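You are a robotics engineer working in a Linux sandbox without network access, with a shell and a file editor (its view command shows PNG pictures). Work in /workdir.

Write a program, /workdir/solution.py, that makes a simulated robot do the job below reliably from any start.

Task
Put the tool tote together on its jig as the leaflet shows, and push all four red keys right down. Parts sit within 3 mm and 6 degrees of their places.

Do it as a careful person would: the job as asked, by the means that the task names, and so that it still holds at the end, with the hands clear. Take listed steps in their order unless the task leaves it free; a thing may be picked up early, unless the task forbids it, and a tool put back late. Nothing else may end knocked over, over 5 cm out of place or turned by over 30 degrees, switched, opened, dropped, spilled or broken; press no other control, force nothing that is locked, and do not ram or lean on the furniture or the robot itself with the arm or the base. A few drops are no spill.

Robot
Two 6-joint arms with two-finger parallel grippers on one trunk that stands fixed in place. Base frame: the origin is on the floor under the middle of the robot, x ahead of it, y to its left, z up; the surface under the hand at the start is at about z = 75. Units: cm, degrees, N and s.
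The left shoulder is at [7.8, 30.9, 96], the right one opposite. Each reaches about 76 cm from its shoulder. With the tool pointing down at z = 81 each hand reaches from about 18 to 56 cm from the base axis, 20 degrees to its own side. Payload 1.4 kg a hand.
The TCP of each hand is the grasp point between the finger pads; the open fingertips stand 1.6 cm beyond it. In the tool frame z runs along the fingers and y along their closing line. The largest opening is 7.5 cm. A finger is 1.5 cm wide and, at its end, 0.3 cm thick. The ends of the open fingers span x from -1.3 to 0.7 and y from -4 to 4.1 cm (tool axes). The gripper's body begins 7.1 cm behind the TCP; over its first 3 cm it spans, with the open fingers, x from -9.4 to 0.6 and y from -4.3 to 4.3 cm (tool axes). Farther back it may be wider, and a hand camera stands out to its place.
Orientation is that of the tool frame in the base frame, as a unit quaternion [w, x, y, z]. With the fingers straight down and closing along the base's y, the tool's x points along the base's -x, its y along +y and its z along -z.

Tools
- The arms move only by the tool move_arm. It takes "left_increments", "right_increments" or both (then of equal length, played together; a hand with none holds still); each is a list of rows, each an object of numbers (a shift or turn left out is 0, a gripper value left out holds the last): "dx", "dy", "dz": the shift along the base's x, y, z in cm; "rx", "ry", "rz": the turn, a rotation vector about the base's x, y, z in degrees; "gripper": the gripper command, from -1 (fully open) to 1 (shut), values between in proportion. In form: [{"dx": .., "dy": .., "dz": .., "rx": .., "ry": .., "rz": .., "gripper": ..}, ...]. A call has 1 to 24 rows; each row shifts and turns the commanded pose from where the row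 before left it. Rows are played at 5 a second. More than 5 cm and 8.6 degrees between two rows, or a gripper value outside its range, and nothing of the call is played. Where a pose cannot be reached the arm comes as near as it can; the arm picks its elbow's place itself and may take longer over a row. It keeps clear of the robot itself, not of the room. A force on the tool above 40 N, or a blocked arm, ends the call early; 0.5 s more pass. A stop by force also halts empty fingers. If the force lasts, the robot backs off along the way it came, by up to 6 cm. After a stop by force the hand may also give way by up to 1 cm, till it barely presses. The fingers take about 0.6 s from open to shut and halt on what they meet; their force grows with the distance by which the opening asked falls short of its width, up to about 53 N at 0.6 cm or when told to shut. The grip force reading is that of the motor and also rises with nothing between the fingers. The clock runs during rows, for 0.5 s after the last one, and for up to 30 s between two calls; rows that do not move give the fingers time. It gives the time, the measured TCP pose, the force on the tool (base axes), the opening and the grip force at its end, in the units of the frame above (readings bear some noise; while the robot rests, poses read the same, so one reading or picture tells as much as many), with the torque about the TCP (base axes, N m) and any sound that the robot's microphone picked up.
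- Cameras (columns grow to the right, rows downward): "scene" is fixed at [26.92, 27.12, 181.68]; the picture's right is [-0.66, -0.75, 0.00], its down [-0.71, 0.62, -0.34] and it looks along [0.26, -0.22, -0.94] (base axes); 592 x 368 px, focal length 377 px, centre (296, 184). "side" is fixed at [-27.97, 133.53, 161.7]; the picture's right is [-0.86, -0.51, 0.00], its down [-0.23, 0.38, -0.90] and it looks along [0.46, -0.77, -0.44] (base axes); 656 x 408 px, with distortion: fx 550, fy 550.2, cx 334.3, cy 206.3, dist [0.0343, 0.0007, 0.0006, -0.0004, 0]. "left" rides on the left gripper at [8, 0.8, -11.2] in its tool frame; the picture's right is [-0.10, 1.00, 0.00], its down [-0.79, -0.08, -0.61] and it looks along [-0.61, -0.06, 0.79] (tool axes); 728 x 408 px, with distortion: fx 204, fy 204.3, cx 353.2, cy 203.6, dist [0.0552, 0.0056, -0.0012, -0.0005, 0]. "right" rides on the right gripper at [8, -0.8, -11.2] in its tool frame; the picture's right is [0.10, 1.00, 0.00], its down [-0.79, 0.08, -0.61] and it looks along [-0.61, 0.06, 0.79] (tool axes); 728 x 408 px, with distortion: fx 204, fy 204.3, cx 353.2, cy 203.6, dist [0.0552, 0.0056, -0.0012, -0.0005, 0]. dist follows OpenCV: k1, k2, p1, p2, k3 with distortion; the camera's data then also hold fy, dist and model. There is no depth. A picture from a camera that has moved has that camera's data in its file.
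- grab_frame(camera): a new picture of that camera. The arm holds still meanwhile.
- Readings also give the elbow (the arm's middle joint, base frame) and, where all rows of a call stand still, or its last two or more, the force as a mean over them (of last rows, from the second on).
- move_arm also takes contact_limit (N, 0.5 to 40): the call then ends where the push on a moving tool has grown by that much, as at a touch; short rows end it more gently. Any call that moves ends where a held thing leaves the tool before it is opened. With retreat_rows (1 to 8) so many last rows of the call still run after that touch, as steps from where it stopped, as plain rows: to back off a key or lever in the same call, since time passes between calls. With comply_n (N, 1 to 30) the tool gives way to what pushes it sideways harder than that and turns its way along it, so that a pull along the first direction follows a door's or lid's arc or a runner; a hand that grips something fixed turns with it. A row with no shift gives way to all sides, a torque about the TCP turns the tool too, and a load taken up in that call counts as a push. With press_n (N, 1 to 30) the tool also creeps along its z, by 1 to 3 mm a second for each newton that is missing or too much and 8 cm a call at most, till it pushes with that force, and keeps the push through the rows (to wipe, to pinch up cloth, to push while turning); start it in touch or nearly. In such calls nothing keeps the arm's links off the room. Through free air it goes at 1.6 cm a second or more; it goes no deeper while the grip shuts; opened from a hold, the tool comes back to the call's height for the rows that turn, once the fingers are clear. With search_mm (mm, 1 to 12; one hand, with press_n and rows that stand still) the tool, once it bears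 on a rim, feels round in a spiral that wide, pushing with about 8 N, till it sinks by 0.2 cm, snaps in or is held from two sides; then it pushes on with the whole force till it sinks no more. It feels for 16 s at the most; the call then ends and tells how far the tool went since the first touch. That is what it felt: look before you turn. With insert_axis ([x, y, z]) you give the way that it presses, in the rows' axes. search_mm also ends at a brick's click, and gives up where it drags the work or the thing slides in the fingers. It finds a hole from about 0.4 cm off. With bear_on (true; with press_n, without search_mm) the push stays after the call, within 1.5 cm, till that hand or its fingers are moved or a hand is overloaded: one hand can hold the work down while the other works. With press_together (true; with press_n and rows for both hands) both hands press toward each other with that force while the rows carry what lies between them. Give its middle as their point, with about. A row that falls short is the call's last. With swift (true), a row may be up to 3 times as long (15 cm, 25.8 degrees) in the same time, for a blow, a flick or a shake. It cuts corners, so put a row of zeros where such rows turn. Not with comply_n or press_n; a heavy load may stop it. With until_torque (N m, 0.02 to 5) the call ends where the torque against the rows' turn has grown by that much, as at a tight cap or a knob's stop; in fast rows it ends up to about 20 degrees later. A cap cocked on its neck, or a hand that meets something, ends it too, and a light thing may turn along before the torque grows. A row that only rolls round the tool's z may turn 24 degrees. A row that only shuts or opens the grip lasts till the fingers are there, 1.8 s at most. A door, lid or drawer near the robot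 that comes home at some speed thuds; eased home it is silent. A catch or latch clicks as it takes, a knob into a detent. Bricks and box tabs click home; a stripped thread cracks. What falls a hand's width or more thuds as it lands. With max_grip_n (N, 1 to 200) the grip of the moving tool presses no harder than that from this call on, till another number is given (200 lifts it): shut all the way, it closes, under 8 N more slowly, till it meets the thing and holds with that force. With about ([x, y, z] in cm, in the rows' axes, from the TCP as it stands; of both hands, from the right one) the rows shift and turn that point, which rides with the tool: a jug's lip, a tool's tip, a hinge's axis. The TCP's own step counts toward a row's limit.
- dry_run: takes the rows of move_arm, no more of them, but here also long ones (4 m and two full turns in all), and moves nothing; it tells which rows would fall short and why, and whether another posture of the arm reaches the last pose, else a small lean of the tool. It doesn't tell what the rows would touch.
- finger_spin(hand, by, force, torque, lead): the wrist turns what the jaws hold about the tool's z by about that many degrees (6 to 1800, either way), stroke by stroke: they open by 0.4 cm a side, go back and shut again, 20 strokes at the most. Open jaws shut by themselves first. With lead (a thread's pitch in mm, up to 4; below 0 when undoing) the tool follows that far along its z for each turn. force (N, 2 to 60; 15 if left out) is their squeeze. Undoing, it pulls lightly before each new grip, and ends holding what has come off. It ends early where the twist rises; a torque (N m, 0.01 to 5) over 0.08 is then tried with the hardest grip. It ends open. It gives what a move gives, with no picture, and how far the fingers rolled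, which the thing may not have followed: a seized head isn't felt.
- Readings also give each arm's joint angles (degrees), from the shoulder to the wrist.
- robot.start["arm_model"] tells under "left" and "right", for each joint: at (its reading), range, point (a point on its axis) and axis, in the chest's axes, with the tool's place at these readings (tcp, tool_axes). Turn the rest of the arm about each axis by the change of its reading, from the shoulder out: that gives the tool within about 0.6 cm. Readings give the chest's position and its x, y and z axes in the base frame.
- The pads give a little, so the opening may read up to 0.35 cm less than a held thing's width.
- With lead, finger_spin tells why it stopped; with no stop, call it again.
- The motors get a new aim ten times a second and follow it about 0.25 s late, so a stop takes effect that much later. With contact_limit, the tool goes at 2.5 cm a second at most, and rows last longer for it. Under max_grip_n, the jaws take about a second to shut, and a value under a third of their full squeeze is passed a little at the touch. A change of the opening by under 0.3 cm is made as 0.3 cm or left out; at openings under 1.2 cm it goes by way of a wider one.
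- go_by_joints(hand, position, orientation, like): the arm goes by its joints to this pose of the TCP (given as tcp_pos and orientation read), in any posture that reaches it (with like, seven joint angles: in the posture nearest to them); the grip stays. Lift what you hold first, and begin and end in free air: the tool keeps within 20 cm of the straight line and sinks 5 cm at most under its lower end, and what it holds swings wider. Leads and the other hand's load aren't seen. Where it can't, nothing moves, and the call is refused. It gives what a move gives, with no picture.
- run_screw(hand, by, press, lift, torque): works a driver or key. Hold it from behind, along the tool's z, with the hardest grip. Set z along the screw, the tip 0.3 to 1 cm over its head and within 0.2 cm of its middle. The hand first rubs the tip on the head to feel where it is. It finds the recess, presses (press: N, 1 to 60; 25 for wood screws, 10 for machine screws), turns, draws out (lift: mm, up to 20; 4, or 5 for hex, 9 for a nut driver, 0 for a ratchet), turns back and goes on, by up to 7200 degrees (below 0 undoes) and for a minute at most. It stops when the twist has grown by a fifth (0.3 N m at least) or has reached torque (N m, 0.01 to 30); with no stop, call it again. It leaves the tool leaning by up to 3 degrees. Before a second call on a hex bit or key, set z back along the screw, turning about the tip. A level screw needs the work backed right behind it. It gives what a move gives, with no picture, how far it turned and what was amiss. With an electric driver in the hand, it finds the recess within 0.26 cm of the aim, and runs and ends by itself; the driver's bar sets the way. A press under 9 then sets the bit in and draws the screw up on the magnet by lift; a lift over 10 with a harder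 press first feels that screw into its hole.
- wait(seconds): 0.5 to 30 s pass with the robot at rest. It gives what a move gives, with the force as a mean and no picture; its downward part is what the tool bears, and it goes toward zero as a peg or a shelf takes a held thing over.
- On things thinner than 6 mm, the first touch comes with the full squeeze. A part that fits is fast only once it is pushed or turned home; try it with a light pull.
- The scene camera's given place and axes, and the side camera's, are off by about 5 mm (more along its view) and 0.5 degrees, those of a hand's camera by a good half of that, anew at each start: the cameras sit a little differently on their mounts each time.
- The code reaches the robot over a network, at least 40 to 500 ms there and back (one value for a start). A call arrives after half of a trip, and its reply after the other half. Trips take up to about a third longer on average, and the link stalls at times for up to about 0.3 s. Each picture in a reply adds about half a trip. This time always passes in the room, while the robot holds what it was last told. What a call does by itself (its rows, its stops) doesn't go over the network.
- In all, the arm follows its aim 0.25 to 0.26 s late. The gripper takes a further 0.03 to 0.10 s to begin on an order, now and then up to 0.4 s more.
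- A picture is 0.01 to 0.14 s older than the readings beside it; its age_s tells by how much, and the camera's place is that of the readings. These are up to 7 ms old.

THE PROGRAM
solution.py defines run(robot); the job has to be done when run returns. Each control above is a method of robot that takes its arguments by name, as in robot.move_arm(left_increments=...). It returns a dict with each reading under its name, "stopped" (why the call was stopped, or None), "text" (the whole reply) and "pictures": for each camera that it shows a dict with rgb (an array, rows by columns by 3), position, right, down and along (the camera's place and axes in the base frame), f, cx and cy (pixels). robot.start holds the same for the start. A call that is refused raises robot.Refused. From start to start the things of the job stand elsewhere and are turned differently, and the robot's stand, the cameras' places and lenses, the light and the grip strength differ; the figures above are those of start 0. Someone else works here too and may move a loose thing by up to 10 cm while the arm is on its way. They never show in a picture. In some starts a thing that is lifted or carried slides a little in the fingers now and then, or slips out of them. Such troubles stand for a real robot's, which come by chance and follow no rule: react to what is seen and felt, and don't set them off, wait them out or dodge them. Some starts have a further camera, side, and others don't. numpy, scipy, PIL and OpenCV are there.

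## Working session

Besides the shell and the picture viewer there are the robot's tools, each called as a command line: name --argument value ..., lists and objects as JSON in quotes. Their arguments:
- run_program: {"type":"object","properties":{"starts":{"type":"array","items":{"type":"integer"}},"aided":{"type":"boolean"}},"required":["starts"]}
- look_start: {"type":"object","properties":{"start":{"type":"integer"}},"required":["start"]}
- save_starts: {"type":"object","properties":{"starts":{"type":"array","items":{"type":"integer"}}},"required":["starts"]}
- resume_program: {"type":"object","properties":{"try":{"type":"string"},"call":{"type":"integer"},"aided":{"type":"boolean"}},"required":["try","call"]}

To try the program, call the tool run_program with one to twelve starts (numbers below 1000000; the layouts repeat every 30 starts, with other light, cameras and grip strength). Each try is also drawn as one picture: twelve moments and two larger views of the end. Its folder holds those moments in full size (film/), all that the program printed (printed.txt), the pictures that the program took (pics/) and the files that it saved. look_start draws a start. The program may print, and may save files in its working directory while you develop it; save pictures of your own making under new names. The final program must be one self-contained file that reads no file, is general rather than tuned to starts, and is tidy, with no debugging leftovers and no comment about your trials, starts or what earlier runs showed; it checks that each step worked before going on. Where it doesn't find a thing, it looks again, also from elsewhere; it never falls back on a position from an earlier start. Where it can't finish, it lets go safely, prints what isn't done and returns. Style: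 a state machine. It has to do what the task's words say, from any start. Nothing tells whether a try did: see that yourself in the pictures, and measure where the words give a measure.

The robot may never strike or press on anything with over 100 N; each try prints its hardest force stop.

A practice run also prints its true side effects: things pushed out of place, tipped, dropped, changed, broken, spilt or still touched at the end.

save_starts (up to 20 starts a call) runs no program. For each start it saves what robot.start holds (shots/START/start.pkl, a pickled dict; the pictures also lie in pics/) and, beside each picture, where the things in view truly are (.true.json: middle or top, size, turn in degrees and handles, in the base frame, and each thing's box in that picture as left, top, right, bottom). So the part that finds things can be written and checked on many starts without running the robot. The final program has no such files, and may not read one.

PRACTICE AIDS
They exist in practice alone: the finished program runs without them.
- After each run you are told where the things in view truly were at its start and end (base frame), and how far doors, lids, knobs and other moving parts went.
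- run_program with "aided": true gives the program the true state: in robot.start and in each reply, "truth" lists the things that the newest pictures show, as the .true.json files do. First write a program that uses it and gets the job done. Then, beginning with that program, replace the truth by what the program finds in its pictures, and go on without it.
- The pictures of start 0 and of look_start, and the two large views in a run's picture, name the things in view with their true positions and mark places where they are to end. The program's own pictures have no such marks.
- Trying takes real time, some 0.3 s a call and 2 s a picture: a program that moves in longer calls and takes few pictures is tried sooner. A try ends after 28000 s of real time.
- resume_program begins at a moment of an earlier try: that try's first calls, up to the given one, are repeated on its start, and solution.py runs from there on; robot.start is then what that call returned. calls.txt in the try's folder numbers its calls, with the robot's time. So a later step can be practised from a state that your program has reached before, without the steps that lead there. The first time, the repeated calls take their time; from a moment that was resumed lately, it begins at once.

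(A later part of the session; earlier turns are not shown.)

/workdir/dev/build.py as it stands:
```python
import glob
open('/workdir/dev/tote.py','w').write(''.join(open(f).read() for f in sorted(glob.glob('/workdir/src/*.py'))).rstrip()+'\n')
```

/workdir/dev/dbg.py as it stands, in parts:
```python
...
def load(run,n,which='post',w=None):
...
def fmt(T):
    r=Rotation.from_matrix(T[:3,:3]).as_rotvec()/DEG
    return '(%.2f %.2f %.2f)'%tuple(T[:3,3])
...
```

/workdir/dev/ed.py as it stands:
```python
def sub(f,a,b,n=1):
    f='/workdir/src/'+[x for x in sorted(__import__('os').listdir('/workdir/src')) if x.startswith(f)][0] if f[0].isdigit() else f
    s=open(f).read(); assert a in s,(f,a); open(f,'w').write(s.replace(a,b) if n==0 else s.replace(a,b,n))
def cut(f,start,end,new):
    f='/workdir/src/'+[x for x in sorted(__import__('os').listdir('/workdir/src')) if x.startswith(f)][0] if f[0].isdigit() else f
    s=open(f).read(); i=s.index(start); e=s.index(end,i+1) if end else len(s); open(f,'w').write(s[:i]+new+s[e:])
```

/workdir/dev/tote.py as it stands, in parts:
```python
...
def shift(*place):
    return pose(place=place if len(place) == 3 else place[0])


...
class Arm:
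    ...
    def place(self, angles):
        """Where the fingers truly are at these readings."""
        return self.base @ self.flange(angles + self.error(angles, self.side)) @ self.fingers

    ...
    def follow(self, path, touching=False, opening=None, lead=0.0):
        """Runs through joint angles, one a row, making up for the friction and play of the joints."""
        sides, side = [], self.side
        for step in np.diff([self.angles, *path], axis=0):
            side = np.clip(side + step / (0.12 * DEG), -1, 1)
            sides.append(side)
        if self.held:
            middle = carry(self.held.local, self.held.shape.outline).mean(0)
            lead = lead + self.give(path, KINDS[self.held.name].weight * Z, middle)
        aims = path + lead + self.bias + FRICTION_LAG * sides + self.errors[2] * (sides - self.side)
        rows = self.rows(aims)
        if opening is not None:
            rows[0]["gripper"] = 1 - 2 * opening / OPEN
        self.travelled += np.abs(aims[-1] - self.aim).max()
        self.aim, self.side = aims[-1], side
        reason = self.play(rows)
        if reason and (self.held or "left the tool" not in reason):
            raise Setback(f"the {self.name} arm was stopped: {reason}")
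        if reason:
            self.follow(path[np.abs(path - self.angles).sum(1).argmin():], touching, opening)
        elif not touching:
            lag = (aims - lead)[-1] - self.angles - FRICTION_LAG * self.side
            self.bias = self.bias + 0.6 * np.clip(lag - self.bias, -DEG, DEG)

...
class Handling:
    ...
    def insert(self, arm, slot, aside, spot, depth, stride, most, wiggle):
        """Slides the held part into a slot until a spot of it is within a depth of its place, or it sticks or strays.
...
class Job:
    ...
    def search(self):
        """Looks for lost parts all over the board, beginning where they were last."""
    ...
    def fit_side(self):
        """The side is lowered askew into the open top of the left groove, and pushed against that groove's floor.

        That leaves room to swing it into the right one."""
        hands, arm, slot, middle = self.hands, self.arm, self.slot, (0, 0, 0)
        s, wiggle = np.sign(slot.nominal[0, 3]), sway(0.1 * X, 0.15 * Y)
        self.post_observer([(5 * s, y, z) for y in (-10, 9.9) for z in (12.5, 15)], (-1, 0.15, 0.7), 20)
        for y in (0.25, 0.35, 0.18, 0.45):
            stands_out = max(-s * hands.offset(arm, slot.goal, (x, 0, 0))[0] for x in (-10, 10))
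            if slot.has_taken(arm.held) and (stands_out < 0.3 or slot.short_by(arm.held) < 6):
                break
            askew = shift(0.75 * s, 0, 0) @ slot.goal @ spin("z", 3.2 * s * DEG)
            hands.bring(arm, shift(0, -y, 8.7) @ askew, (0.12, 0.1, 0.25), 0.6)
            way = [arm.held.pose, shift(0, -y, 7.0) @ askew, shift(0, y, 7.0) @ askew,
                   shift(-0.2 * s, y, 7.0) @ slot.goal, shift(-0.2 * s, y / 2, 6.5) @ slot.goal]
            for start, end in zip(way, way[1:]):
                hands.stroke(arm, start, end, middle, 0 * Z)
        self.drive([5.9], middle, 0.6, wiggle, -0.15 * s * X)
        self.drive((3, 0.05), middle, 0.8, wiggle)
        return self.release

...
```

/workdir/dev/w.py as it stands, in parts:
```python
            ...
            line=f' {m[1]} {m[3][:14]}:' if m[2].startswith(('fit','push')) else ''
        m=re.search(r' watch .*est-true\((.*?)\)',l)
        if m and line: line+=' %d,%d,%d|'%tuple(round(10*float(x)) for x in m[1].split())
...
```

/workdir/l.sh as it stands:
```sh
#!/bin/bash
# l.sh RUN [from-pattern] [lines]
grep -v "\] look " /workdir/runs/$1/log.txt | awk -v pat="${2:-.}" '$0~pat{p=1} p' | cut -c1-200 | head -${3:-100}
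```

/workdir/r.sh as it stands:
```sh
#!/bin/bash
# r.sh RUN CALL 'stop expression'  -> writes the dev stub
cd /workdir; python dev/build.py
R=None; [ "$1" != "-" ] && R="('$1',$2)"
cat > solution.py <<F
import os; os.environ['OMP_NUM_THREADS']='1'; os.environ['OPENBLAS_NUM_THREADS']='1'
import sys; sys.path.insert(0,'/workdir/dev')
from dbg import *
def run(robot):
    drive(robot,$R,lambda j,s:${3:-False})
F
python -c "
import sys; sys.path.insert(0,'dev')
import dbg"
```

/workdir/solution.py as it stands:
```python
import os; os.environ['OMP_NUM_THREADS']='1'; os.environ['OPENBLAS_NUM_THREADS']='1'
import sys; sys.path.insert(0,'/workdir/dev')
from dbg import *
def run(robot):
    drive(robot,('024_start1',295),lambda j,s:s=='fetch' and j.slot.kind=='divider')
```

```bash
cd /workdir && ./l.sh 029_start1 "== fit_side far" 150 | grep  "== \|7.00\|6.50\|watch" | cut -c1-175
```

```text
[295] == fit_side far side t=0
[301]  watch side at (0.19 0.13 9.30 | 0.2 -0.4 0.3) inhand (0.00 -0.00 0.00 | 0.0 0.0 0.0) true(5.1 0.1 15.6 y-90 t0) est-true(0.06 0.03 0.00)
[308]  watch side at (0.86 -0.05 9.09 | 0.5 -0.3 3.2) inhand (0.00 -0.00 0.00 | 0.0 0.0 0.0) true(5.8 -0.1 15.4 y-87 t1) est-true(0.03 0.03 -0.01)
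[311]  watch side at (0.72 -0.31 8.72 | -0.4 -0.2 3.3) inhand (0.00 -0.00 0.00 | 0.0 0.0 0.0) true(5.6 -0.3 15.0 y-87 t0) est-true(0.08 0.02 0.02)
[312]  stroke f [0. 0. 0.]  to (0.76 -0.25 7.00 | at (0.68 -0.30 6.67 | -0.2 0.2 3.0) F [ 2.  1. -1.]
[313]  stroke f [0. 0. 0.]  to (0.76 0.25 7.00 |  at (0.73 0.26 6.96 | 0.1 0.2 3.2) F [-5. -2. -1.]
[314]  stroke f [0. 0. 0.]  to (-0.20 0.25 7.00 | at (-0.06 0.17 6.88 | -0.2 -0.3 -0.2) F [ 9.  1. -1.]
[315]  stroke f [0. 0. 0.]  to (-0.20 0.12 6.50 | at (-0.05 0.11 6.52 | -0.1 -0.9 0.1) F [1. 1. 0.]
[319]  watch side at (0.01 -0.07 5.84 | -0.2 -0.4 -0.1) inhand (0.00 -0.00 0.00 | 0.0 0.0 0.0) true(4.9 -0.1 12.1 y-90 t0) est-true(0.05 0.05 0.04)
[328]  watch side at (-0.01 -0.19 2.36 | -0.6 -0.4 -0.2) inhand (0.00 -0.00 0.00 | 0.0 0.0 0.0) true(4.9 -0.2 8.6 y-90 t0) est-true(0.04 0.02 0.06)
[336]  watch side at (0.04 -0.01 0.10 | 0.0 -0.4 -0.2) inhand (0.00 -0.00 0.00 | 0.0 0.0 0.0) true(5.0 0.0 6.4 y-91 t0) est-true(0.01 0.01 0.00)
[336] == release far side t=468
[340] == check_fit far side t=473 (-0.01 0.03 0.03 | 0.1 -0.2 -0.4) true(5.0 0.0 6.3 y-91 t0) est-true(-0.02 0.02 0.03)
[340] == next_slot far side t=473 (-0.01 0.03 0.03 | 0.1 -0.2 -0.4) true(5.0 0.0 6.3 y-91 t0) est-true(-0.02 0.02 0.03)
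[340] == fetch near side t=473
[357]  watch side at (4.96 -30.12 -1.70 | -0.4 -0.6 -89.9) inhand (-0.27 -0.02 -0.01 | 0.3 -0.4 -0.0) true(0.0 -30.0 4.6 y0 t1) est-true(-0.07 0.00 -0.00)
[357] == carry_over near side t=500
[361] == fit_side near side t=510
[364]  observer (-32.53 7.00 26.68)
[366]  watch side at (0.19 0.03 9.27 | -0.1 0.1 -0.4) inhand (-0.28 -0.04 0.01 | 0.2 -0.2 0.1) true(-4.9 0.1 15.6 y89 t0) est-true(0.06 0.01 -0.03)
[370]  watch side at (-0.78 -0.11 8.73 | 0.0 0.1 -3.2) inhand (-0.30 -0.04 -0.01 | 0.2 -0.2 0.2) true(-5.8 -0.1 15.0 y87 t0) est-true(-0.01 0.04 0.03)
[371]  stroke f [0. 0. 0.]  to (-0.74 -0.23 7.00  at (-0.83 -0.26 7.10 | 0.0 0.1 -3.2) F [-1. -0.  0.]
[372]  stroke f [0. 0. 0.]  to (-0.74 0.27 7.00 | at (-0.73 0.23 7.20 | -0.0 -0.3 -3.1) F [-2. -1. -1.]
[373]  stroke f [0. 0. 0.]  to (0.20 0.25 7.00 |  at (0.02 0.23 7.10 | 0.0 0.4 0.1) F [-2. -1.  0.]
[374]  stroke f [0. 0. 0.]  to (0.20 0.12 6.50 |  at (0.07 0.05 6.66 | -0.3 0.4 -0.1) F [-1.  1. -1.]
[378]  watch side at (0.02 -0.03 5.85 | -0.3 -0.1 -0.0) inhand (-0.27 -0.05 -0.00 | 0.2 0.1 0.2) true(-5.0 0.0 12.2 y90 t0) est-true(-0.01 0.03 -0.05)
[387]  watch side at (-0.01 -0.08 2.86 | 0.4 -0.1 0.2) inhand (-0.28 -0.05 -0.07 | 0.2 -0.5 0.2) true(-5.0 -0.2 9.1 y90 t0) est-true(-0.05 0.10 0.06)
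[398]  watch side at (0.01 -0.15 0.04 | -0.1 0.1 0.2) inhand (-0.28 -0.04 -0.08 | 0.3 -0.1 0.1) true(-5.1 -0.1 6.3 y90 t0) est-true(0.06 -0.04 0.04)
[398] == release near side t=563
[402] == check_fit near side t=567 (-0.06 -0.07 0.02 | 0.0 -0.1 -0.3) true(-5.1 -0.1 6.3 y90 t0) est-true(0.03 0.03 0.02)
[402] == next_slot near side t=567 (-0.06 -0.07 0.02 | 0.0 -0.1 -0.3) true(-5.1 -0.1 6.3 y90 t0) est-true(0.03 0.03 0.02)
[402] == fetch right divider t=567
```

```bash
cd /workdir && python - <<'E'
import sys; sys.path.insert(0,'dev')
from ed import *
sub('80','''[arm.held.pose, shift(0, -y, 7.0) @ askew, shift(0, y, 7.0) @ askew,
                   shift(-0.2 * s, y, 7.0)''','''[arm.held.pose, shift(0, -y, 7.15) @ askew, shift(0, y, 7.1) @ askew,
                   shift(-0.2 * s, y, 7.1)''')
E
./r.sh - -
```

```text
(no output)
```

run_program --starts '[5,7,10,13,21,28]' --aided true

```text
start 5: the program ran to its end; ended at 199 s after 172 calls; force stops 9, the hardest at 54 N; side effects: none; picture: runs/030_start5/film.png
truly, at the start (base frame, cm): tote end middle [51.5, -24.2, 83.4], turned -90.0 degrees; tote handle middle [45.7, 44.1, 76.9], turned 35.0 degrees; tote end middle [51.5, 20.2, 83.4], turned 90.0 degrees; tenon key middle [46.6, 30.1, 76.8], turned 178.0 degrees; tote side middle [46.5, -32.0, 78.6], turned 0.0 degrees; tenon key middle [36.5, 26.9, 78.9], turned -90.0 degrees; tote side middle [46.5, -38.0, 78.6], turned 180.0 degrees; tenon key middle [27.3, 24.3, 76.8], turned -167.0 degrees; tote divider middle [51.5, 27.0, 78.5], turned 0.0 degrees; tenon key middle [31.7, 20.3, 76.8], turned 16.0 degrees; tote divider middle [51.5, 32.5, 78.5], turned 0.0 degrees; tote bottom middle [46.5, -2.0, 78.7], turned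 -90.0 degrees; tool tote jig board middle [44.0, -2.0, 77.2], turned -90.0 degrees
truly, at the end (base frame, cm): tote end middle [35.2, -18.6, 83.4], turned -92.0 degrees; tote handle middle [45.7, 44.2, 76.9], turned 35.0 degrees; tote end middle [46.7, 8.8, 83.4], turned 89.0 degrees; tenon key middle [46.6, 30.1, 76.8], turned 178.0 degrees; tote side middle [46.5, -32.0, 78.6], turned 0.0 degrees; tenon key middle [36.5, 26.9, 78.9], turned -90.0 degrees; tote side middle [46.5, -38.0, 78.6], turned -180.0 degrees; tenon key middle [27.3, 24.3, 76.8], turned -166.0 degrees; tote divider middle [51.5, 27.0, 78.5], turned 0.0 degrees; tenon key middle [31.7, 20.3, 76.8], turned 16.0 degrees; tote divider middle [51.5, 32.5, 78.5], turned 0.0 degrees
right end, fit_end: the right arm was stopped: stopped in row 5 (right hand): the arm was blocked; the commanded pose is now the measured one
right end, carry_over: the right arm was stopped: stopped in row 3 (right hand): the arm was blocked; the commanded pose is now the measured one
right end, carry_over: the right arm was stopped: stopped in row 2 (right hand): the arm was blocked; the commanded pose is now the measured one
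right end, relay: the right arm was stopped: stopped in row 2 (right hand): the force on the tool passed its limit at 54 N (the readings are from after the stop); the commanded pose is now the measured one
right end, relay: the right arm was stopped: stopped in row 4 (right hand): the force on the tool passed its limit at 52 N (the readings are from after the stop); the commanded pose is now the measured one
right end, relay: the right arm was stopped: stopped in row 2 (right hand): the force on the tool passed its limit at 54 N (the readings are from after the stop); the commanded pose is now the measured one
right end, relay: the right arm was stopped: stopped in row 4 (right hand): the force on the tool passed its limit at 50 N (the readings are from after the stop); the commanded pose is now the measured one
right end, relay: the right arm was stopped: stopped in row 4 (right hand): the force on the tool passed its limit at 49 N (the readings are from after the stop); the commanded pose is now the measured one
right end, relay: the right arm was stopped: stopped in row 4 (right hand): the force on the tool passed its limit at 43 N (the readings are from after the stop); the commanded pose is now the measured one
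right end, relay: the right arm was stopped: stopped in row 4 (right hand): the force on the tool passed its limit at 47 N (the readings are from after the stop); the commanded pose is now the measured one
right end, relay: the right arm was stopped: stopped in row 3 (right hand): the force on the tool passed its limit at 43 N (the readings are from after the stop); the commanded pose is now the measured one
right end, give_up: the right arm was stopped: stopped in row 4 (right hand): the force on the tool passed its limit at 48 N (the readings are from after the stop); the commanded pose is now the measured one
Not done: right end, left key of the bottom, right key of the bottom, far side, near side, right divider, left divider, handle, left key of the handle, right key of the handle

start 7: the program ran to its end; ended at 1462 s after 1214 calls; force stops 0; side effects: none; picture: runs/030_start7/film.png
truly, at the start (base frame, cm): tote end middle [51.5, -24.2, 83.4], turned -90.0 degrees; tote handle middle [48.3, 44.4, 76.9], turned 145.0 degrees; tote end middle [51.5, 20.2, 83.4], turned 90.0 degrees; tenon key middle [30.8, 28.6, 76.8], turned -109.0 degrees; tote side middle [46.5, -32.0, 78.6], turned 0.0 degrees; tenon key middle [39.2, 25.6, 76.8], turned -86.0 degrees; tote side middle [46.5, -38.0, 78.6], turned 180.0 degrees; tenon key middle [31.2, 21.9, 76.8], turned 91.0 degrees; tote divider middle [51.5, 27.0, 78.5], turned 0.0 degrees; tenon key middle [26.8, 18.5, 76.8], turned -9.0 degrees; tote divider middle [51.5, 32.5, 78.5], turned 0.0 degrees; tote bottom middle [46.5, -2.0, 78.7], turned -90.0 degrees; tool tote jig board middle [44.0, -2.0, 77.2], turned -90.0 degrees
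truly, at the end (base frame, cm): tote end middle [46.4, -12.8, 83.4], turned -90.0 degrees; tote handle middle [46.5, -2.0, 88.3], turned 89.0 degrees; tote end middle [46.6, 8.7, 83.4], turned 89.0 degrees; tenon key middle [46.4, -14.3, 79.7], turned 90.0 degrees; tote side middle [41.5, -2.1, 82.4], turned 90.0 degrees; tenon key middle [46.4, -14.2, 88.9], turned 90.0 degrees; tote side middle [51.5, -2.1, 82.4], turned -90.0 degrees; tenon key middle [46.7, 10.2, 88.9], turned -90.0 degrees; tote divider middle [46.5, -5.6, 82.3], turned -1.0 degrees; tenon key middle [46.6, 10.2, 79.7], turned -90.0 degrees; tote divider middle [46.6, 1.4, 82.3], turned -1.0 degrees
right key of the bottom, fetch: no clear way for the right arm
right key of the bottom, fetch: no clear way for the right arm
right key of the bottom, fetch: no clear way for the right arm
right key of the bottom, fetch: no clear way for the right arm
right key of the bottom, fetch: no clear way for the right arm
right key of the bottom, fetch: no clear way for the right arm
right key of the handle, fetch: no clear way for the right arm
right key of the handle, fetch: no clear way for the right arm
right key of the handle, fetch: no clear way for the right arm
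The tote is together, with all four keys down.

start 10: the program ran to its end; ended at 1595 s after 1145 calls; force stops 2, the hardest at 40 N; side effects: tote key0 is still touched; picture: runs/030_start10/film.png
truly, at the start (base frame, cm): tote end middle [56.5, -24.2, 83.4], turned -90.0 degrees; tote handle middle [44.9, 42.2, 76.9], turned 7.0 degrees; tote end middle [56.5, 20.2, 83.4], turned 90.0 degrees; tenon key middle [45.8, 32.7, 77.2], turned 92.0 degrees; tote side middle [51.5, -32.0, 78.6], turned 0.0 degrees; tenon key middle [36.1, 25.5, 76.8], turned -92.0 degrees; tote side middle [51.5, -38.0, 78.6], turned 180.0 degrees; tenon key middle [46.0, 21.3, 76.8], turned 108.0 degrees; tote divider middle [56.5, 27.0, 78.5], turned 0.0 degrees; tenon key middle [36.2, 17.4, 76.8], turned 108.0 degrees; tote divider middle [56.5, 32.5, 78.5], turned 0.0 degrees; tote bottom middle [51.5, -2.0, 78.7], turned -90.0 degrees; tool tote jig board middle [49.0, -2.0, 77.2], turned -90.0 degrees
truly, at the end (base frame, cm): tote end middle [51.5, -12.9, 83.4], turned -90.0 degrees; tote handle middle [51.5, -2.1, 88.3], turned -90.0 degrees; tote end middle [51.6, 8.7, 83.4], turned 90.0 degrees; tenon key middle [38.5, 1.0, 77.4], turned -110.0 degrees; tote side middle [46.5, -2.2, 82.4], turned 90.0 degrees; tenon key middle [51.5, 10.1, 79.7], turned -90.0 degrees; tote side middle [56.5, -2.2, 82.4], turned -90.0 degrees; tenon key middle [46.5, 21.0, 76.8], turned 159.0 degrees; tote divider middle [51.5, -5.7, 82.3], turned 0.0 degrees; tenon key middle [51.5, -14.3, 79.7], turned 90.0 degrees; tote divider middle [51.5, 1.3, 82.3], turned 0.0 degrees; tool tote jig board middle [49.0, -2.0, 77.2], turned -90.0 degrees;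 tote bottom middle [51.5, -2.1, 78.7], turned -90.0 degrees
right key of the bottom, fetch: no clear way for the left arm
far side, fit_side: the right arm cannot reach that far
far side, fit_side: the right arm cannot reach that far
far side, fit_side: the right arm cannot reach that far
far side, recover: no place to put the side down
far side, fit_side: the side has missed the way in
left divider, fit_divider: the divider has missed the way in
handle, fetch: the left arm was stopped: stopped in row 23 (left hand): the force on the tool passed its limit at 40 N (the readings are from after the stop); the commanded pose is now the measured one
handle, fetch: a handle is no longer where it was
handle, fit_handle: the handle does not go in
left key of the handle, relay: no clear way for the left arm
left key of the handle, relay: no clear way for the left arm
left key of the handle, relay: no clear way for the left arm
left key of the handle, relay: no clear way for the left arm
left key of the handle, relay: no clear way for the left arm
left key of the handle, relay: no clear way for the left arm
left key of the handle, relay: no clear way for the left arm
left key of the handle, relay: no clear way for the left arm
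left key of the handle, relay: no clear way for the left arm
left key of the handle, relay: no clear way for the left arm
left key of the handle, relay: no clear way for the left arm
left key of the handle, give_up: no clear way for the left arm
Not done: right end, left key of the handle, right key of the handle

start 13: the program ran to its end; ended at 1613 s after 893 calls; force stops 0; side effects: none; picture: runs/030_start13/film.png
truly, at the start (base frame, cm): tote end middle [56.5, -24.2, 83.4], turned -90.0 degrees; tote handle middle [50.5, 39.0, 76.9], turned 0.0 degrees; tote end middle [56.5, 20.2, 83.4], turned 90.0 degrees; tenon key middle [44.2, 30.7, 76.8], turned 107.0 degrees; tote side middle [51.5, -32.0, 78.6], turned 0.0 degrees; tenon key middle [36.3, 26.9, 76.8], turned 82.0 degrees; tote side middle [51.5, -38.0, 78.6], turned -180.0 degrees; tenon key middle [44.4, 23.2, 76.8], turned 120.0 degrees; tote divider middle [56.5, 27.0, 78.5], turned 0.0 degrees; tenon key middle [33.9, 15.9, 76.8], turned -157.0 degrees; tote divider middle [56.5, 32.5, 78.5], turned 0.0 degrees; tote bottom middle [51.5, -2.0, 78.7], turned -90.0 degrees; tool tote jig board middle [49.0, -2.0, 77.2], turned -90.0 degrees
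truly, at the end (base frame, cm): tote end middle [51.3, -12.8, 83.4], turned -91.0 degrees; tote handle middle [51.5, -2.0, 88.3], turned -91.0 degrees; tote end middle [51.6, 8.8, 83.4], turned 89.0 degrees; tenon key middle [51.6, 10.2, 88.9], turned -91.0 degrees; tote side middle [46.4, -2.1, 82.4], turned 89.0 degrees; tenon key middle [51.6, 10.2, 79.7], turned -91.0 degrees; tote side middle [56.4, -2.2, 82.4], turned -91.0 degrees; tenon key middle [51.3, -14.2, 88.9], turned 90.0 degrees; tote divider middle [51.4, -5.6, 82.3], turned -1.0 degrees; tenon key middle [51.3, -14.2, 79.7], turned 89.0 degrees; tote divider middle [51.5, 1.4, 82.3], turned -1.0 degrees
right key of the handle, fetch: the fingers did not close on the key
The tote is together, with all four keys down.

start 21: the program ran to its end; ended at 798 s after 506 calls; force stops 0; side effects: none; picture: runs/030_start21/film.png
truly, at the start (base frame, cm): tote end middle [56.5, -24.2, 83.4], turned -90.0 degrees; tote handle middle [36.7, 38.8, 76.9], turned 86.0 degrees; tote end middle [56.5, 20.2, 83.4], turned 90.0 degrees; tenon key middle [47.6, 41.3, 76.8], turned 172.0 degrees; tote side middle [51.5, -32.0, 78.6], turned 0.0 degrees; tenon key middle [44.6, 32.1, 76.8], turned -100.0 degrees; tote side middle [51.5, -38.0, 78.6], turned 180.0 degrees; tenon key middle [45.6, 24.7, 76.8], turned 54.0 degrees; tote divider middle [56.5, 27.0, 78.5], turned 0.0 degrees; tenon key middle [37.3, 20.1, 76.8], turned 39.0 degrees; tote divider middle [56.5, 32.5, 78.5], turned 0.0 degrees; tote bottom middle [51.5, -2.0, 78.7], turned -90.0 degrees; tool tote jig board middle [49.0, -2.0, 77.2], turned -90.0 degrees
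truly, at the end (base frame, cm): tote end middle [51.4, -12.7, 83.4], turned -90.0 degrees; tote handle middle [36.7, 38.8, 76.9], turned 86.0 degrees; tote end middle [51.4, 8.8, 83.4], turned 90.0 degrees; tenon key middle [54.0, 38.0, 76.8], turned 170.0 degrees; tote side middle [51.5, -32.0, 78.6], turned 0.0 degrees; tenon key middle [44.6, 32.1, 76.8], turned -99.0 degrees; tote side middle [38.4, -9.9, 78.6], turned -90.0 degrees; tenon key middle [51.4, -14.1, 79.7], turned 90.0 degrees; tote divider middle [56.5, 27.0, 78.5], turned 0.0 degrees; tenon key middle [51.4, 10.3, 79.7], turned -89.0 degrees; tote divider middle [56.5, 32.5, 78.5], turned 0.0 degrees
right key of the bottom, fetch: a key is no longer where it was
far side, fit_side: the right arm cannot reach that far
far side, fit_side: the right arm cannot reach that far
far side, fit_side: the right arm cannot reach that far
far side, fit_side: the right arm cannot reach that far
far side, fit_side: the right arm cannot reach that far
far side, fit_side: the right arm cannot reach that far
far side, fit_side: the right arm cannot reach that far
far side, fit_side: the right arm cannot reach that far
far side, fit_side: the right arm cannot reach that far
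far side, fit_side: the right arm cannot reach that far
far side, fit_side: the right arm cannot reach that far
Not done: far side, near side, right divider, left divider, handle, left key of the handle, right key of the handle

start 28: the program ran to its end; ended at 40 s after 24 calls; force stops 0; side effects: none; picture: runs/030_start28/film.png
truly, at the start (base frame, cm): tote end middle [51.5, -24.2, 83.4], turned -90.0 degrees; tote handle middle [44.8, 40.6, 76.9], turned -1.0 degrees; tote end middle [51.5, 20.2, 83.4], turned 90.0 degrees; tenon key middle [41.3, 35.2, 76.8], turned 123.0 degrees; tote side middle [46.5, -32.0, 78.6], turned 0.0 degrees; tenon key middle [31.5, 24.2, 76.8], turned 19.0 degrees; tote side middle [46.5, -38.0, 78.6], turned 180.0 degrees; tenon key middle [42.4, 22.2, 76.8], turned 114.0 degrees; tote divider middle [51.5, 27.0, 78.5], turned 0.0 degrees; tenon key middle [33.7, 12.1, 76.8], turned -47.0 degrees; tote divider middle [51.5, 32.5, 78.5], turned 0.0 degrees; tote bottom middle [46.5, -2.0, 78.7], turned -90.0 degrees; tool tote jig board middle [44.0, -2.0, 77.2], turned -90.0 degrees
truly, at the end (base frame, cm): tote end middle [51.5, -24.2, 83.4], turned -90.0 degrees; tote handle middle [44.8, 40.6, 76.9], turned -1.0 degrees; tote end middle [51.5, 20.2, 83.4], turned 90.0 degrees; tenon key middle [41.3, 35.2, 76.8], turned 123.0 degrees; tote side middle [46.5, -32.0, 78.6], turned 0.0 degrees; tenon key middle [31.5, 24.2, 76.8], turned 19.0 degrees; tote side middle [46.5, -38.0, 78.6], turned 180.0 degrees; tenon key middle [42.4, 22.2, 76.8], turned 114.0 degrees; tote divider middle [51.5, 27.0, 78.5], turned 0.0 degrees; tenon key middle [33.7, 12.1, 76.8], turned -47.0 degrees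; tote divider middle [51.5, 32.5, 78.5], turned 0.0 degrees; tote bottom middle [46.5, -2.0, 78.7], turned -90.0 degrees; tool tote jig board middle [44.0, -2.0, 77.2], turned -90.0 degrees; tool tote leaflet middle [76.4, 17.2, 88.3], turned -86.0 degrees
Traceback (most recent call last):
  File "/workdir/dev/dbg.py", line 124, in drive
    state=job.step(state) if hasattr(job,'step') else state()
          ~~~~~~~~^^^^^^^
  File "/workdir/dev/tote.py", line 1823, in step
    return state()
  File "/workdir/dev/tote.py", line 1878, in search
    self.hands.look_at(self.world.arms[spot[1] < -5], spots, toward, 22)
                       ~~~~~~~~~~~~~~~^^^^^^^^^^^^^^
TypeError: list indices must be integers or slices, not numpy.bool
```

```bash
cd /workdir
./l.sh 030_start5 "== fetch right end" 48 | cut -c1-170; python dev/ov.py 030_start5 100 105
```

```text
[73] == fetch right end t=90
[77]  travel l (-22.46 51.52 26.89) miss (0.01 0.19 0.17 | -0.1 -0.1 0.3) room 6
[81]  travel r (1.76 -22.21 17.65) miss (-0.04 0.08 -0.30 | -0.0 0.3 -0.1) room 55
[82]  confirm end (5.02 -22.23 -0.01) true(5.0 -22.2 7.3 y-90 t0) est-true(0.01 -0.03 -0.01)
[83]  slide r  to (1.77 -22.22 17.65) miss (0.02 0.01 0.11 | 0.2 -0.1 0.0) F [1. 0. 1.]
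[84]  slide r  to (3.75 -22.22 9.90) miss (-0.14 0.01 0.07 | -0.0 -0.3 0.0) F [0. 0. 1.]
[85]  confirm end (5.01 -22.21 -0.01) true(5.0 -22.2 7.3 y-90 t0) est-true(0.00 -0.01 -0.01)
[86]  slide r  to (3.75 -22.22 9.90) miss (-0.05 -0.07 0.12 | -0.1 -0.1 -0.3) F [ 6.  0. -2.]
[87]  slide r  to (3.75 -22.22 9.90) miss (0.13 0.13 0.09 | -0.0 -0.3 0.3) F [-5. -0.  0.]
[88]  slide r  to (3.75 -22.22 9.90) miss (-0.20 -0.04 -0.21 | 0.1 0.5 -0.1) F [-1. -1. -1.]
[89]  grip r 0 -> 1.36
[89]  took right end merit 1.00 open 3.6 []
[90]  slide r  to (4.00 -22.20 12.33) miss (0.09 -0.02 0.14 | 0.1 0.1 0.0) F [ 0.  0. -2.]
[91]  watch end at (4.88 -11.37 2.04 | -0.3 -0.0 0.2) inhand (0.33 0.02 0.04 | 0.1 0.6 0.0) true(4.9 -22.1 9.3 y-90 t0) est-true(0.01 -0.01 0.04)
[91] == carry_over right end t=112
[95]  travel r (-0.98 -16.39 12.53) miss (-1.43 -0.35 -2.60 | -1.3 4.0 -0.1) room 59
[95] == fit_end right end t=117
[99]  travel l (-4.52 -0.37 19.38) miss (-0.19 -0.02 0.04 | 0.2 -0.2 -0.1) room 48
[99]  observer (-6.82 12.80 17.78)
[100]  recapture left end False 0.07
[101]  watch end at (1.73 -5.01 4.97 | 1.2 -2.6 0.4) inhand (0.35 0.02 0.04 | 0.1 1.6 -0.3) true(0.7 -15.9 7.3 y-90 t1) est-true(0.73 -0.02 4.96)
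[102]  slide r  to (-0.99 -16.38 10.54) miss (-2.30 -0.59 -4.34 | -1.6 7.7 0.3) F [-7. -2. 15.]
[103]  slide r  to (-0.99 -16.38 10.54) miss (-2.28 -0.62 -4.30 | -1.7 7.6 0.3) F [-8. -2. 18.]
[104]  slide r  to (-0.99 -16.38 10.54) miss (-2.30 -0.59 -4.26 | -1.9 7.9 0.3) F [-7. -1. 20.]
[105]  slide r  to (-0.99 -16.38 10.54) miss (-2.32 -0.56 -4.12 | -2.0 8.3 0.5) F [-9. -1. 21.]
[106]  slide r  to (-0.99 -16.38 10.54) miss (-2.31 -0.47 -3.79 | -2.0 8.0 0.5) F [-11.  -2.  19.]
[107]  recapture left end False 0.09
[108]  watch end at (4.00 -4.85 5.04 | 2.0 -8.8 -0.4) inhand (0.40 0.01 0.08 | -0.0 1.7 -0.5) true(2.0 -15.8 7.3 y-90 t1) est-true(0.97 -0.04 4.94)
[109]  slide r  to (-0.97 -16.38 10.60) miss (-2.71 -0.57 -4.25 | -2.2 9.1 0.3) F [-12.  -3.  24.]
[110]  slide r  to (-0.97 -16.38 10.60) miss (-2.73 -0.49 -4.20 | -2.4 9.3 0.4) F [-10.  -4.  26.]
[111]  slide r  to (-0.97 -16.38 10.60) miss (-2.81 -0.65 -4.05 | -2.1 9.4 0.3) F [-10.  -3.  27.]
[112]  slide r  to (-0.97 -16.38 10.60) miss (-2.72 -0.65 -3.89 | -1.9 9.2 0.1) F [-11.  -4.  27.]
[113]  slide r  to (-0.97 -16.38 10.60) miss (-2.78 -0.53 -3.79 | -1.9 9.2 0.3) F [-13.  -3.  31.]
[114]  recapture left end False 0.10
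[115]  watch end at (4.89 -4.77 5.07 | 1.9 -9.9 -0.2) inhand (0.41 0.01 0.10 | -0.0 1.8 -0.7) true(2.7 -15.7 7.3 y-90 t1) est-true(1.07 0.00 4.96)
[116]  slide r  to (-0.98 -16.38 10.62) miss (-3.36 -0.62 -4.26 | -2.4 10.5 0.3) F [-11.  -3.  30.]
[117]  slide r  to (-0.98 -16.38 10.62) miss (-3.36 -0.88 -4.21 | -2.5 10.5 0.2) F [-10.  -5.  35.]
[118] !! stopped in row 5 (right hand): the arm was blocked; the commanded pose is now the measured one ["right joints allow a turn about the tool's z of: [100.0, -140.0]
[118] ## right end, fit_end: the right arm was stopped: stopped in row 5 (right hand): the arm was blocked; the commanded pose is now the measured one
[118] == recover right end t=147
[119]  recapture left end False 0.03
[120]  watch end at (5.56 -4.86 5.11 | 1.8 -11.3 -0.4) inhand (0.47 0.01 0.07 | -0.1 2.0 -0.9) true(3.3 -15.8 7.3 y-90 t1) est-true(1.01 0.05 4.96)
[120] == carry_over right end t=147
[123]  travel l (-22.61 51.62 26.94) miss (-0.17 0.02 -0.15 | -0.5 0.0 0.3) room 6
[126] !! stopped in row 3 (right hand): the arm was blocked; the commanded pose is now the measured one ["right joints allow a turn about the tool's z of: [100.0, -140.0]
[126] ## right end, carry_over: the right arm was stopped: stopped in row 3 (right hand): the arm was blocked; the commanded pose is now the measured one
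[126] == recover right end t=159
[127]  watch end at (4.03 -5.06 4.89 | 1.4 -5.4 -1.4) inhand (0.47 0.01 0.08 | 0.0 1.9 -1.0) true(2.7 -16.0 7.4 y-91 t0) est-true(0.76 0.12 4.76)
```

View /workdir/runs/030_start5/film.png

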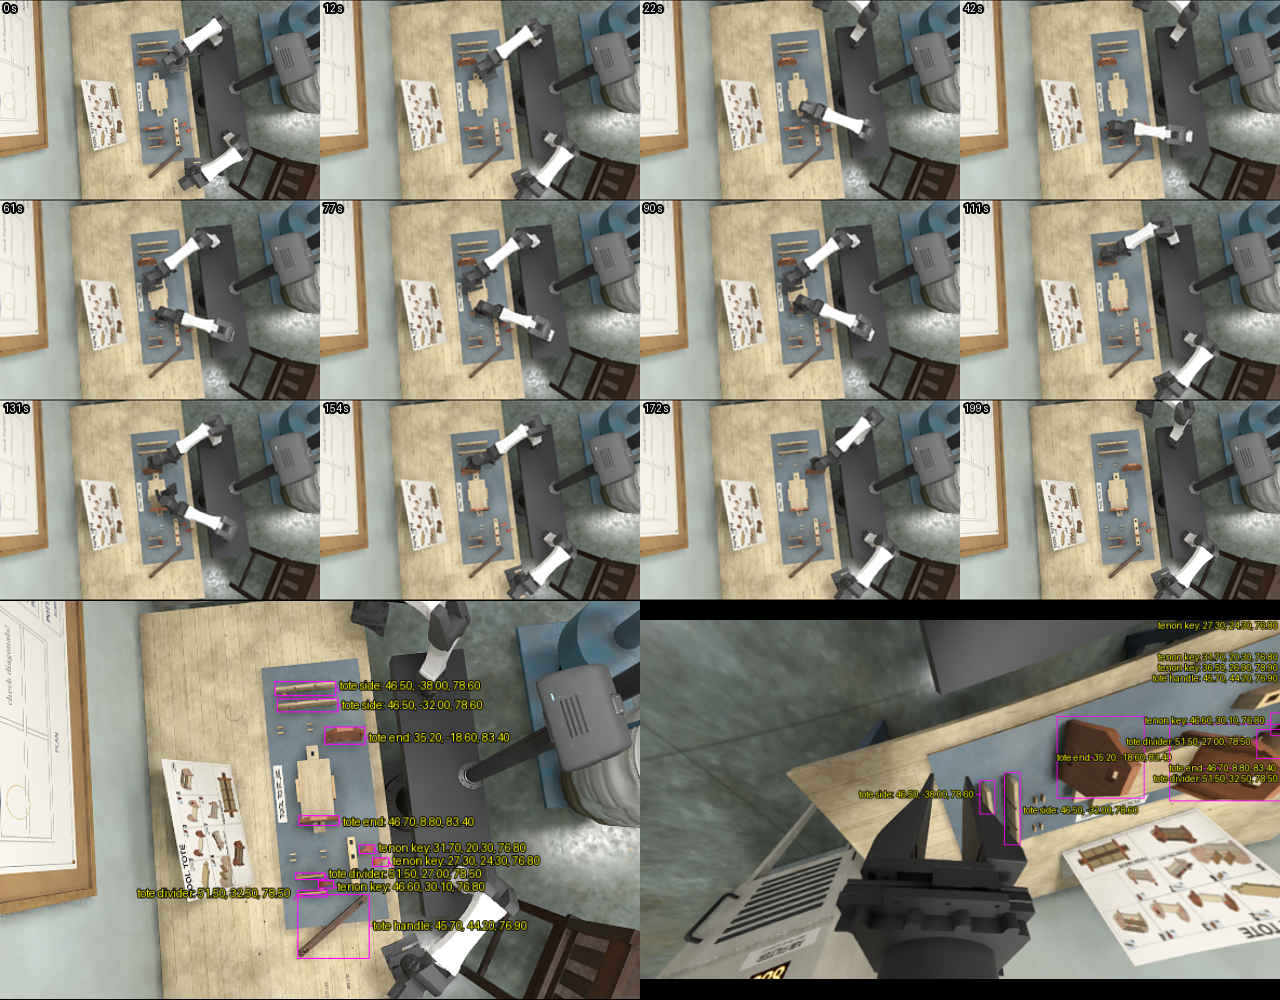

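```bash
cd /workdir && ls runs/030_start5 runs/030_start5/film | head -40; sed -n 88,101p runs/030_start5/calls.txt | cut -c1-200; python - <<'E'
import sys; sys.path.insert(0,'dev')
from dbg import *
w=pickle.load(open('runs/030_start5/L/world.pkl','rb'))
w,arm,v,d=load('runs/030_start5',91)
f=open('runs/030_start5/K.pkl','rb'); K=[]
while True:
    try: K.append(pickle.load(f))
    except EOFError: break
R=[k for k in K if k[0]=='right' and k[7]=='end'][:5]
for k in R:
    print(len(k[9]),'from',fmt(arm.place(k[9][0])@arm.held.local),'to',fmt(arm.place(k[9][-1])@arm.held.local),'at',fmt(arm.place(k[1])@arm.held.local),k[3],k[4])
E
python dev/ov.py 030_start5 91 100 101 100r
```

```text
runs/030_start5:
C
K.pkl
L
calls.txt
film
film.png
log.txt
pics
printed.txt
solution.py

runs/030_start5/film:
00_0s.png
01_12s.png
02_22s.png
03_42s.png
04_61s.png
05_77s.png
06_90s.png
07_111s.png
08_131s.png
09_154s.png
10_172s.png
11_199s.png
88 110.1 s move_arm
89 111.1 s move_arm
90 112.5 s move_arm
91 112.5 s grab_frame
92 113.0 s dry_run
93 114.3 s move_arm
94 115.8 s move_arm
95 117.2 s move_arm
96 117.3 s dry_run
97 117.3 s dry_run
98 122.7 s move_arm
99 124.3 s move_arm
100 124.3 s grab_frame
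101 124.8 s grab_frame
4 from (4.96 -22.15 0.30) to (4.96 -22.15 2.15) at (4.91 -22.14 2.04) [ 0.4  0.  -2.2] [-0.01, 0.01, -0.01]
4 from (4.91 -22.14 2.66) to (4.91 -22.14 6.04) at (5.14 -22.15 6.38) [ 0.7 -0.1 -1.2] [0.0, -0.05, 0.05]
4 from (4.19 -21.14 6.11) to (0.03 -16.37 6.40) at (-0.08 -16.56 6.26) [-1.9 -0.6 -1.6] [-0.01, -0.05, 0.03]
4 from (0.03 -16.37 5.77) to (0.03 -16.37 2.40) at (2.13 -15.83 5.08) [-0.2  0.7  9.5] [-0.07, 0.37, 0.03]
4 from (1.86 -15.92 4.36) to (0.40 -16.41 0.49) at (4.05 -15.55 5.10) [-7.1 -1.6 15.4] [-0.2, 0.3, 0.01]
```

View /workdir/v/a.png

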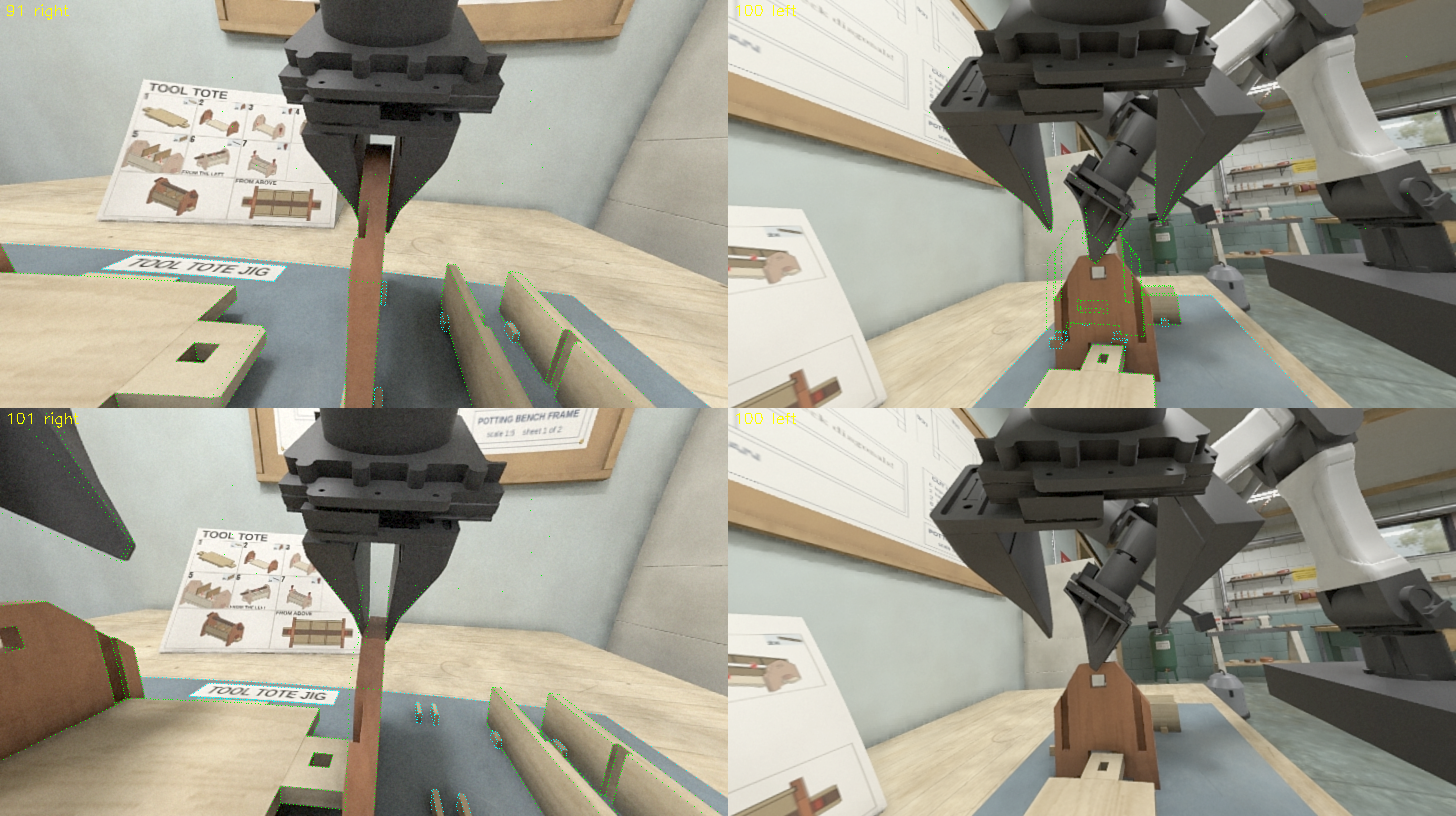

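```bash
cd /workdir && cat > dev/sl.py <<'E'
"""sl.py runprefix...: slides seen in the logs (in-hand change or est-true jumps)"""
import sys,glob,re,numpy as np
for pre in sys.argv[1:]:
  for f in sorted(glob.glob(f'/workdir/runs/{pre}*/log.txt')):
    last=None; out=[]
    for l in open(f):
        if ' took ' in l: last=np.zeros(6); le=0
        if ' watch ' in l and last is not None:
            h=np.array([float(x) for x in re.search(r'inhand \((.*?)\)',l)[1].replace('|','').split()])
            m=re.search(r'est-true\((.*?)\)',l); e=np.linalg.norm([float(x) for x in m[1].split()]) if m else 0
            if np.abs(h-last)[:3].max()>.35 or np.abs(h-last)[3:].max()>3 or (e>.4 and le<=.4): out.append('%s %s d%s e%.1f'%(l.split()[0],l.split()[2],(h-last).round(1).tolist(),e))
            last=h; le=e
        if 'slipped' in l or 'left the tool' in l or 'hud' in l: out.append(l.strip()[:150])
    print(f.split('/')[-2],*out[:12],sep='\n   ')
E
python dev/sl.py 022 024 030
```

```text
022_start1
   [235] key d[-0.4, -0.0, 0.1, 0.0, 1.2, -0.1] e0.2
   [242] key d[-0.0, 0.0, 0.1, 0.0, -0.3, 0.0] e0.4
   [246] key d[-0.1, 0.0, 0.4, 0.0, 2.4, 0.0] e0.8
   [353] side d[-0.0, -0.0, -0.1, -0.3, 0.1, 0.1] e0.5
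   [377] side d[-0.2, 0.0, 0.4, 0.1, 0.3, -0.3] e0.2
022_start2
   [258] key d[-0.2, 0.0, 0.4, 0.1, 0.1, -0.1] e0.4
   [261] key d[-0.0, -0.0, 0.1, 0.0, -0.2, 0.0] e0.5
022_start25
   [32] key d[-0.4, -0.0, -0.2, -0.0, -2.9, -0.0] e0.1
   [175] key d[-0.3, 0.0, 0.4, -0.0, -1.6, -0.2] e0.5
   [264] key d[-0.2, 0.0, -0.0, -0.0, 3.5, 0.0] e0.2
   [275] key d[-0.1, 0.0, 0.4, 0.0, 0.5, 0.0] e0.6
   [283] key d[-0.0, 0.0, 0.0, -0.0, -4.8, 0.0] e0.6
   [344] side d[-0.5, -0.0, -0.3, 0.3, -0.2, -0.2] e0.4
022_start3
   [523] handle d[-0.4, -0.0, 0.0, 0.0, 1.1, 0.1] e0.1
024_start1
   [568] side d[-0.2, -0.0, -0.4, -0.2, -0.6, -0.4] e0.3
024_start2
   [713] key d[-0.8, -0.0, 0.0, 0.2, -2.0, -0.5] e0.1
024_start25
   [38] key d[-0.1, 0.0, 0.0, -0.0, -0.4, 0.0] e0.6
024_start3
   [221] key d[-0.4, 0.0, -0.2, 0.0, 6.7, -0.2] e0.3
   [688] handle d[0.4, -0.0, 0.0, -0.6, 0.5, -0.0] e0.2
   [809] key d[1.0, -0.0, -0.2, -0.0, 2.1, -0.1] e0.2
030_start10
   [386] side d[-0.2, -0.0, -0.2, 0.5, 3.9, 0.2] e0.3
   [819] handle d[0.5, -0.0, 0.1, -0.1, -0.3, -0.3] e0.1
   [1080] key d[0.0, 0.0, 0.0, 0.1, 0.0, 0.0] e0.4
030_start13
030_start21
030_start28
030_start5
   [101] end d[0.0, 0.0, 0.0, 0.0, 1.0, -0.3] e5.0
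030_start7
   [843] handle d[0.4, -0.0, -0.2, -0.6, -0.4, -0.3] e0.2
```

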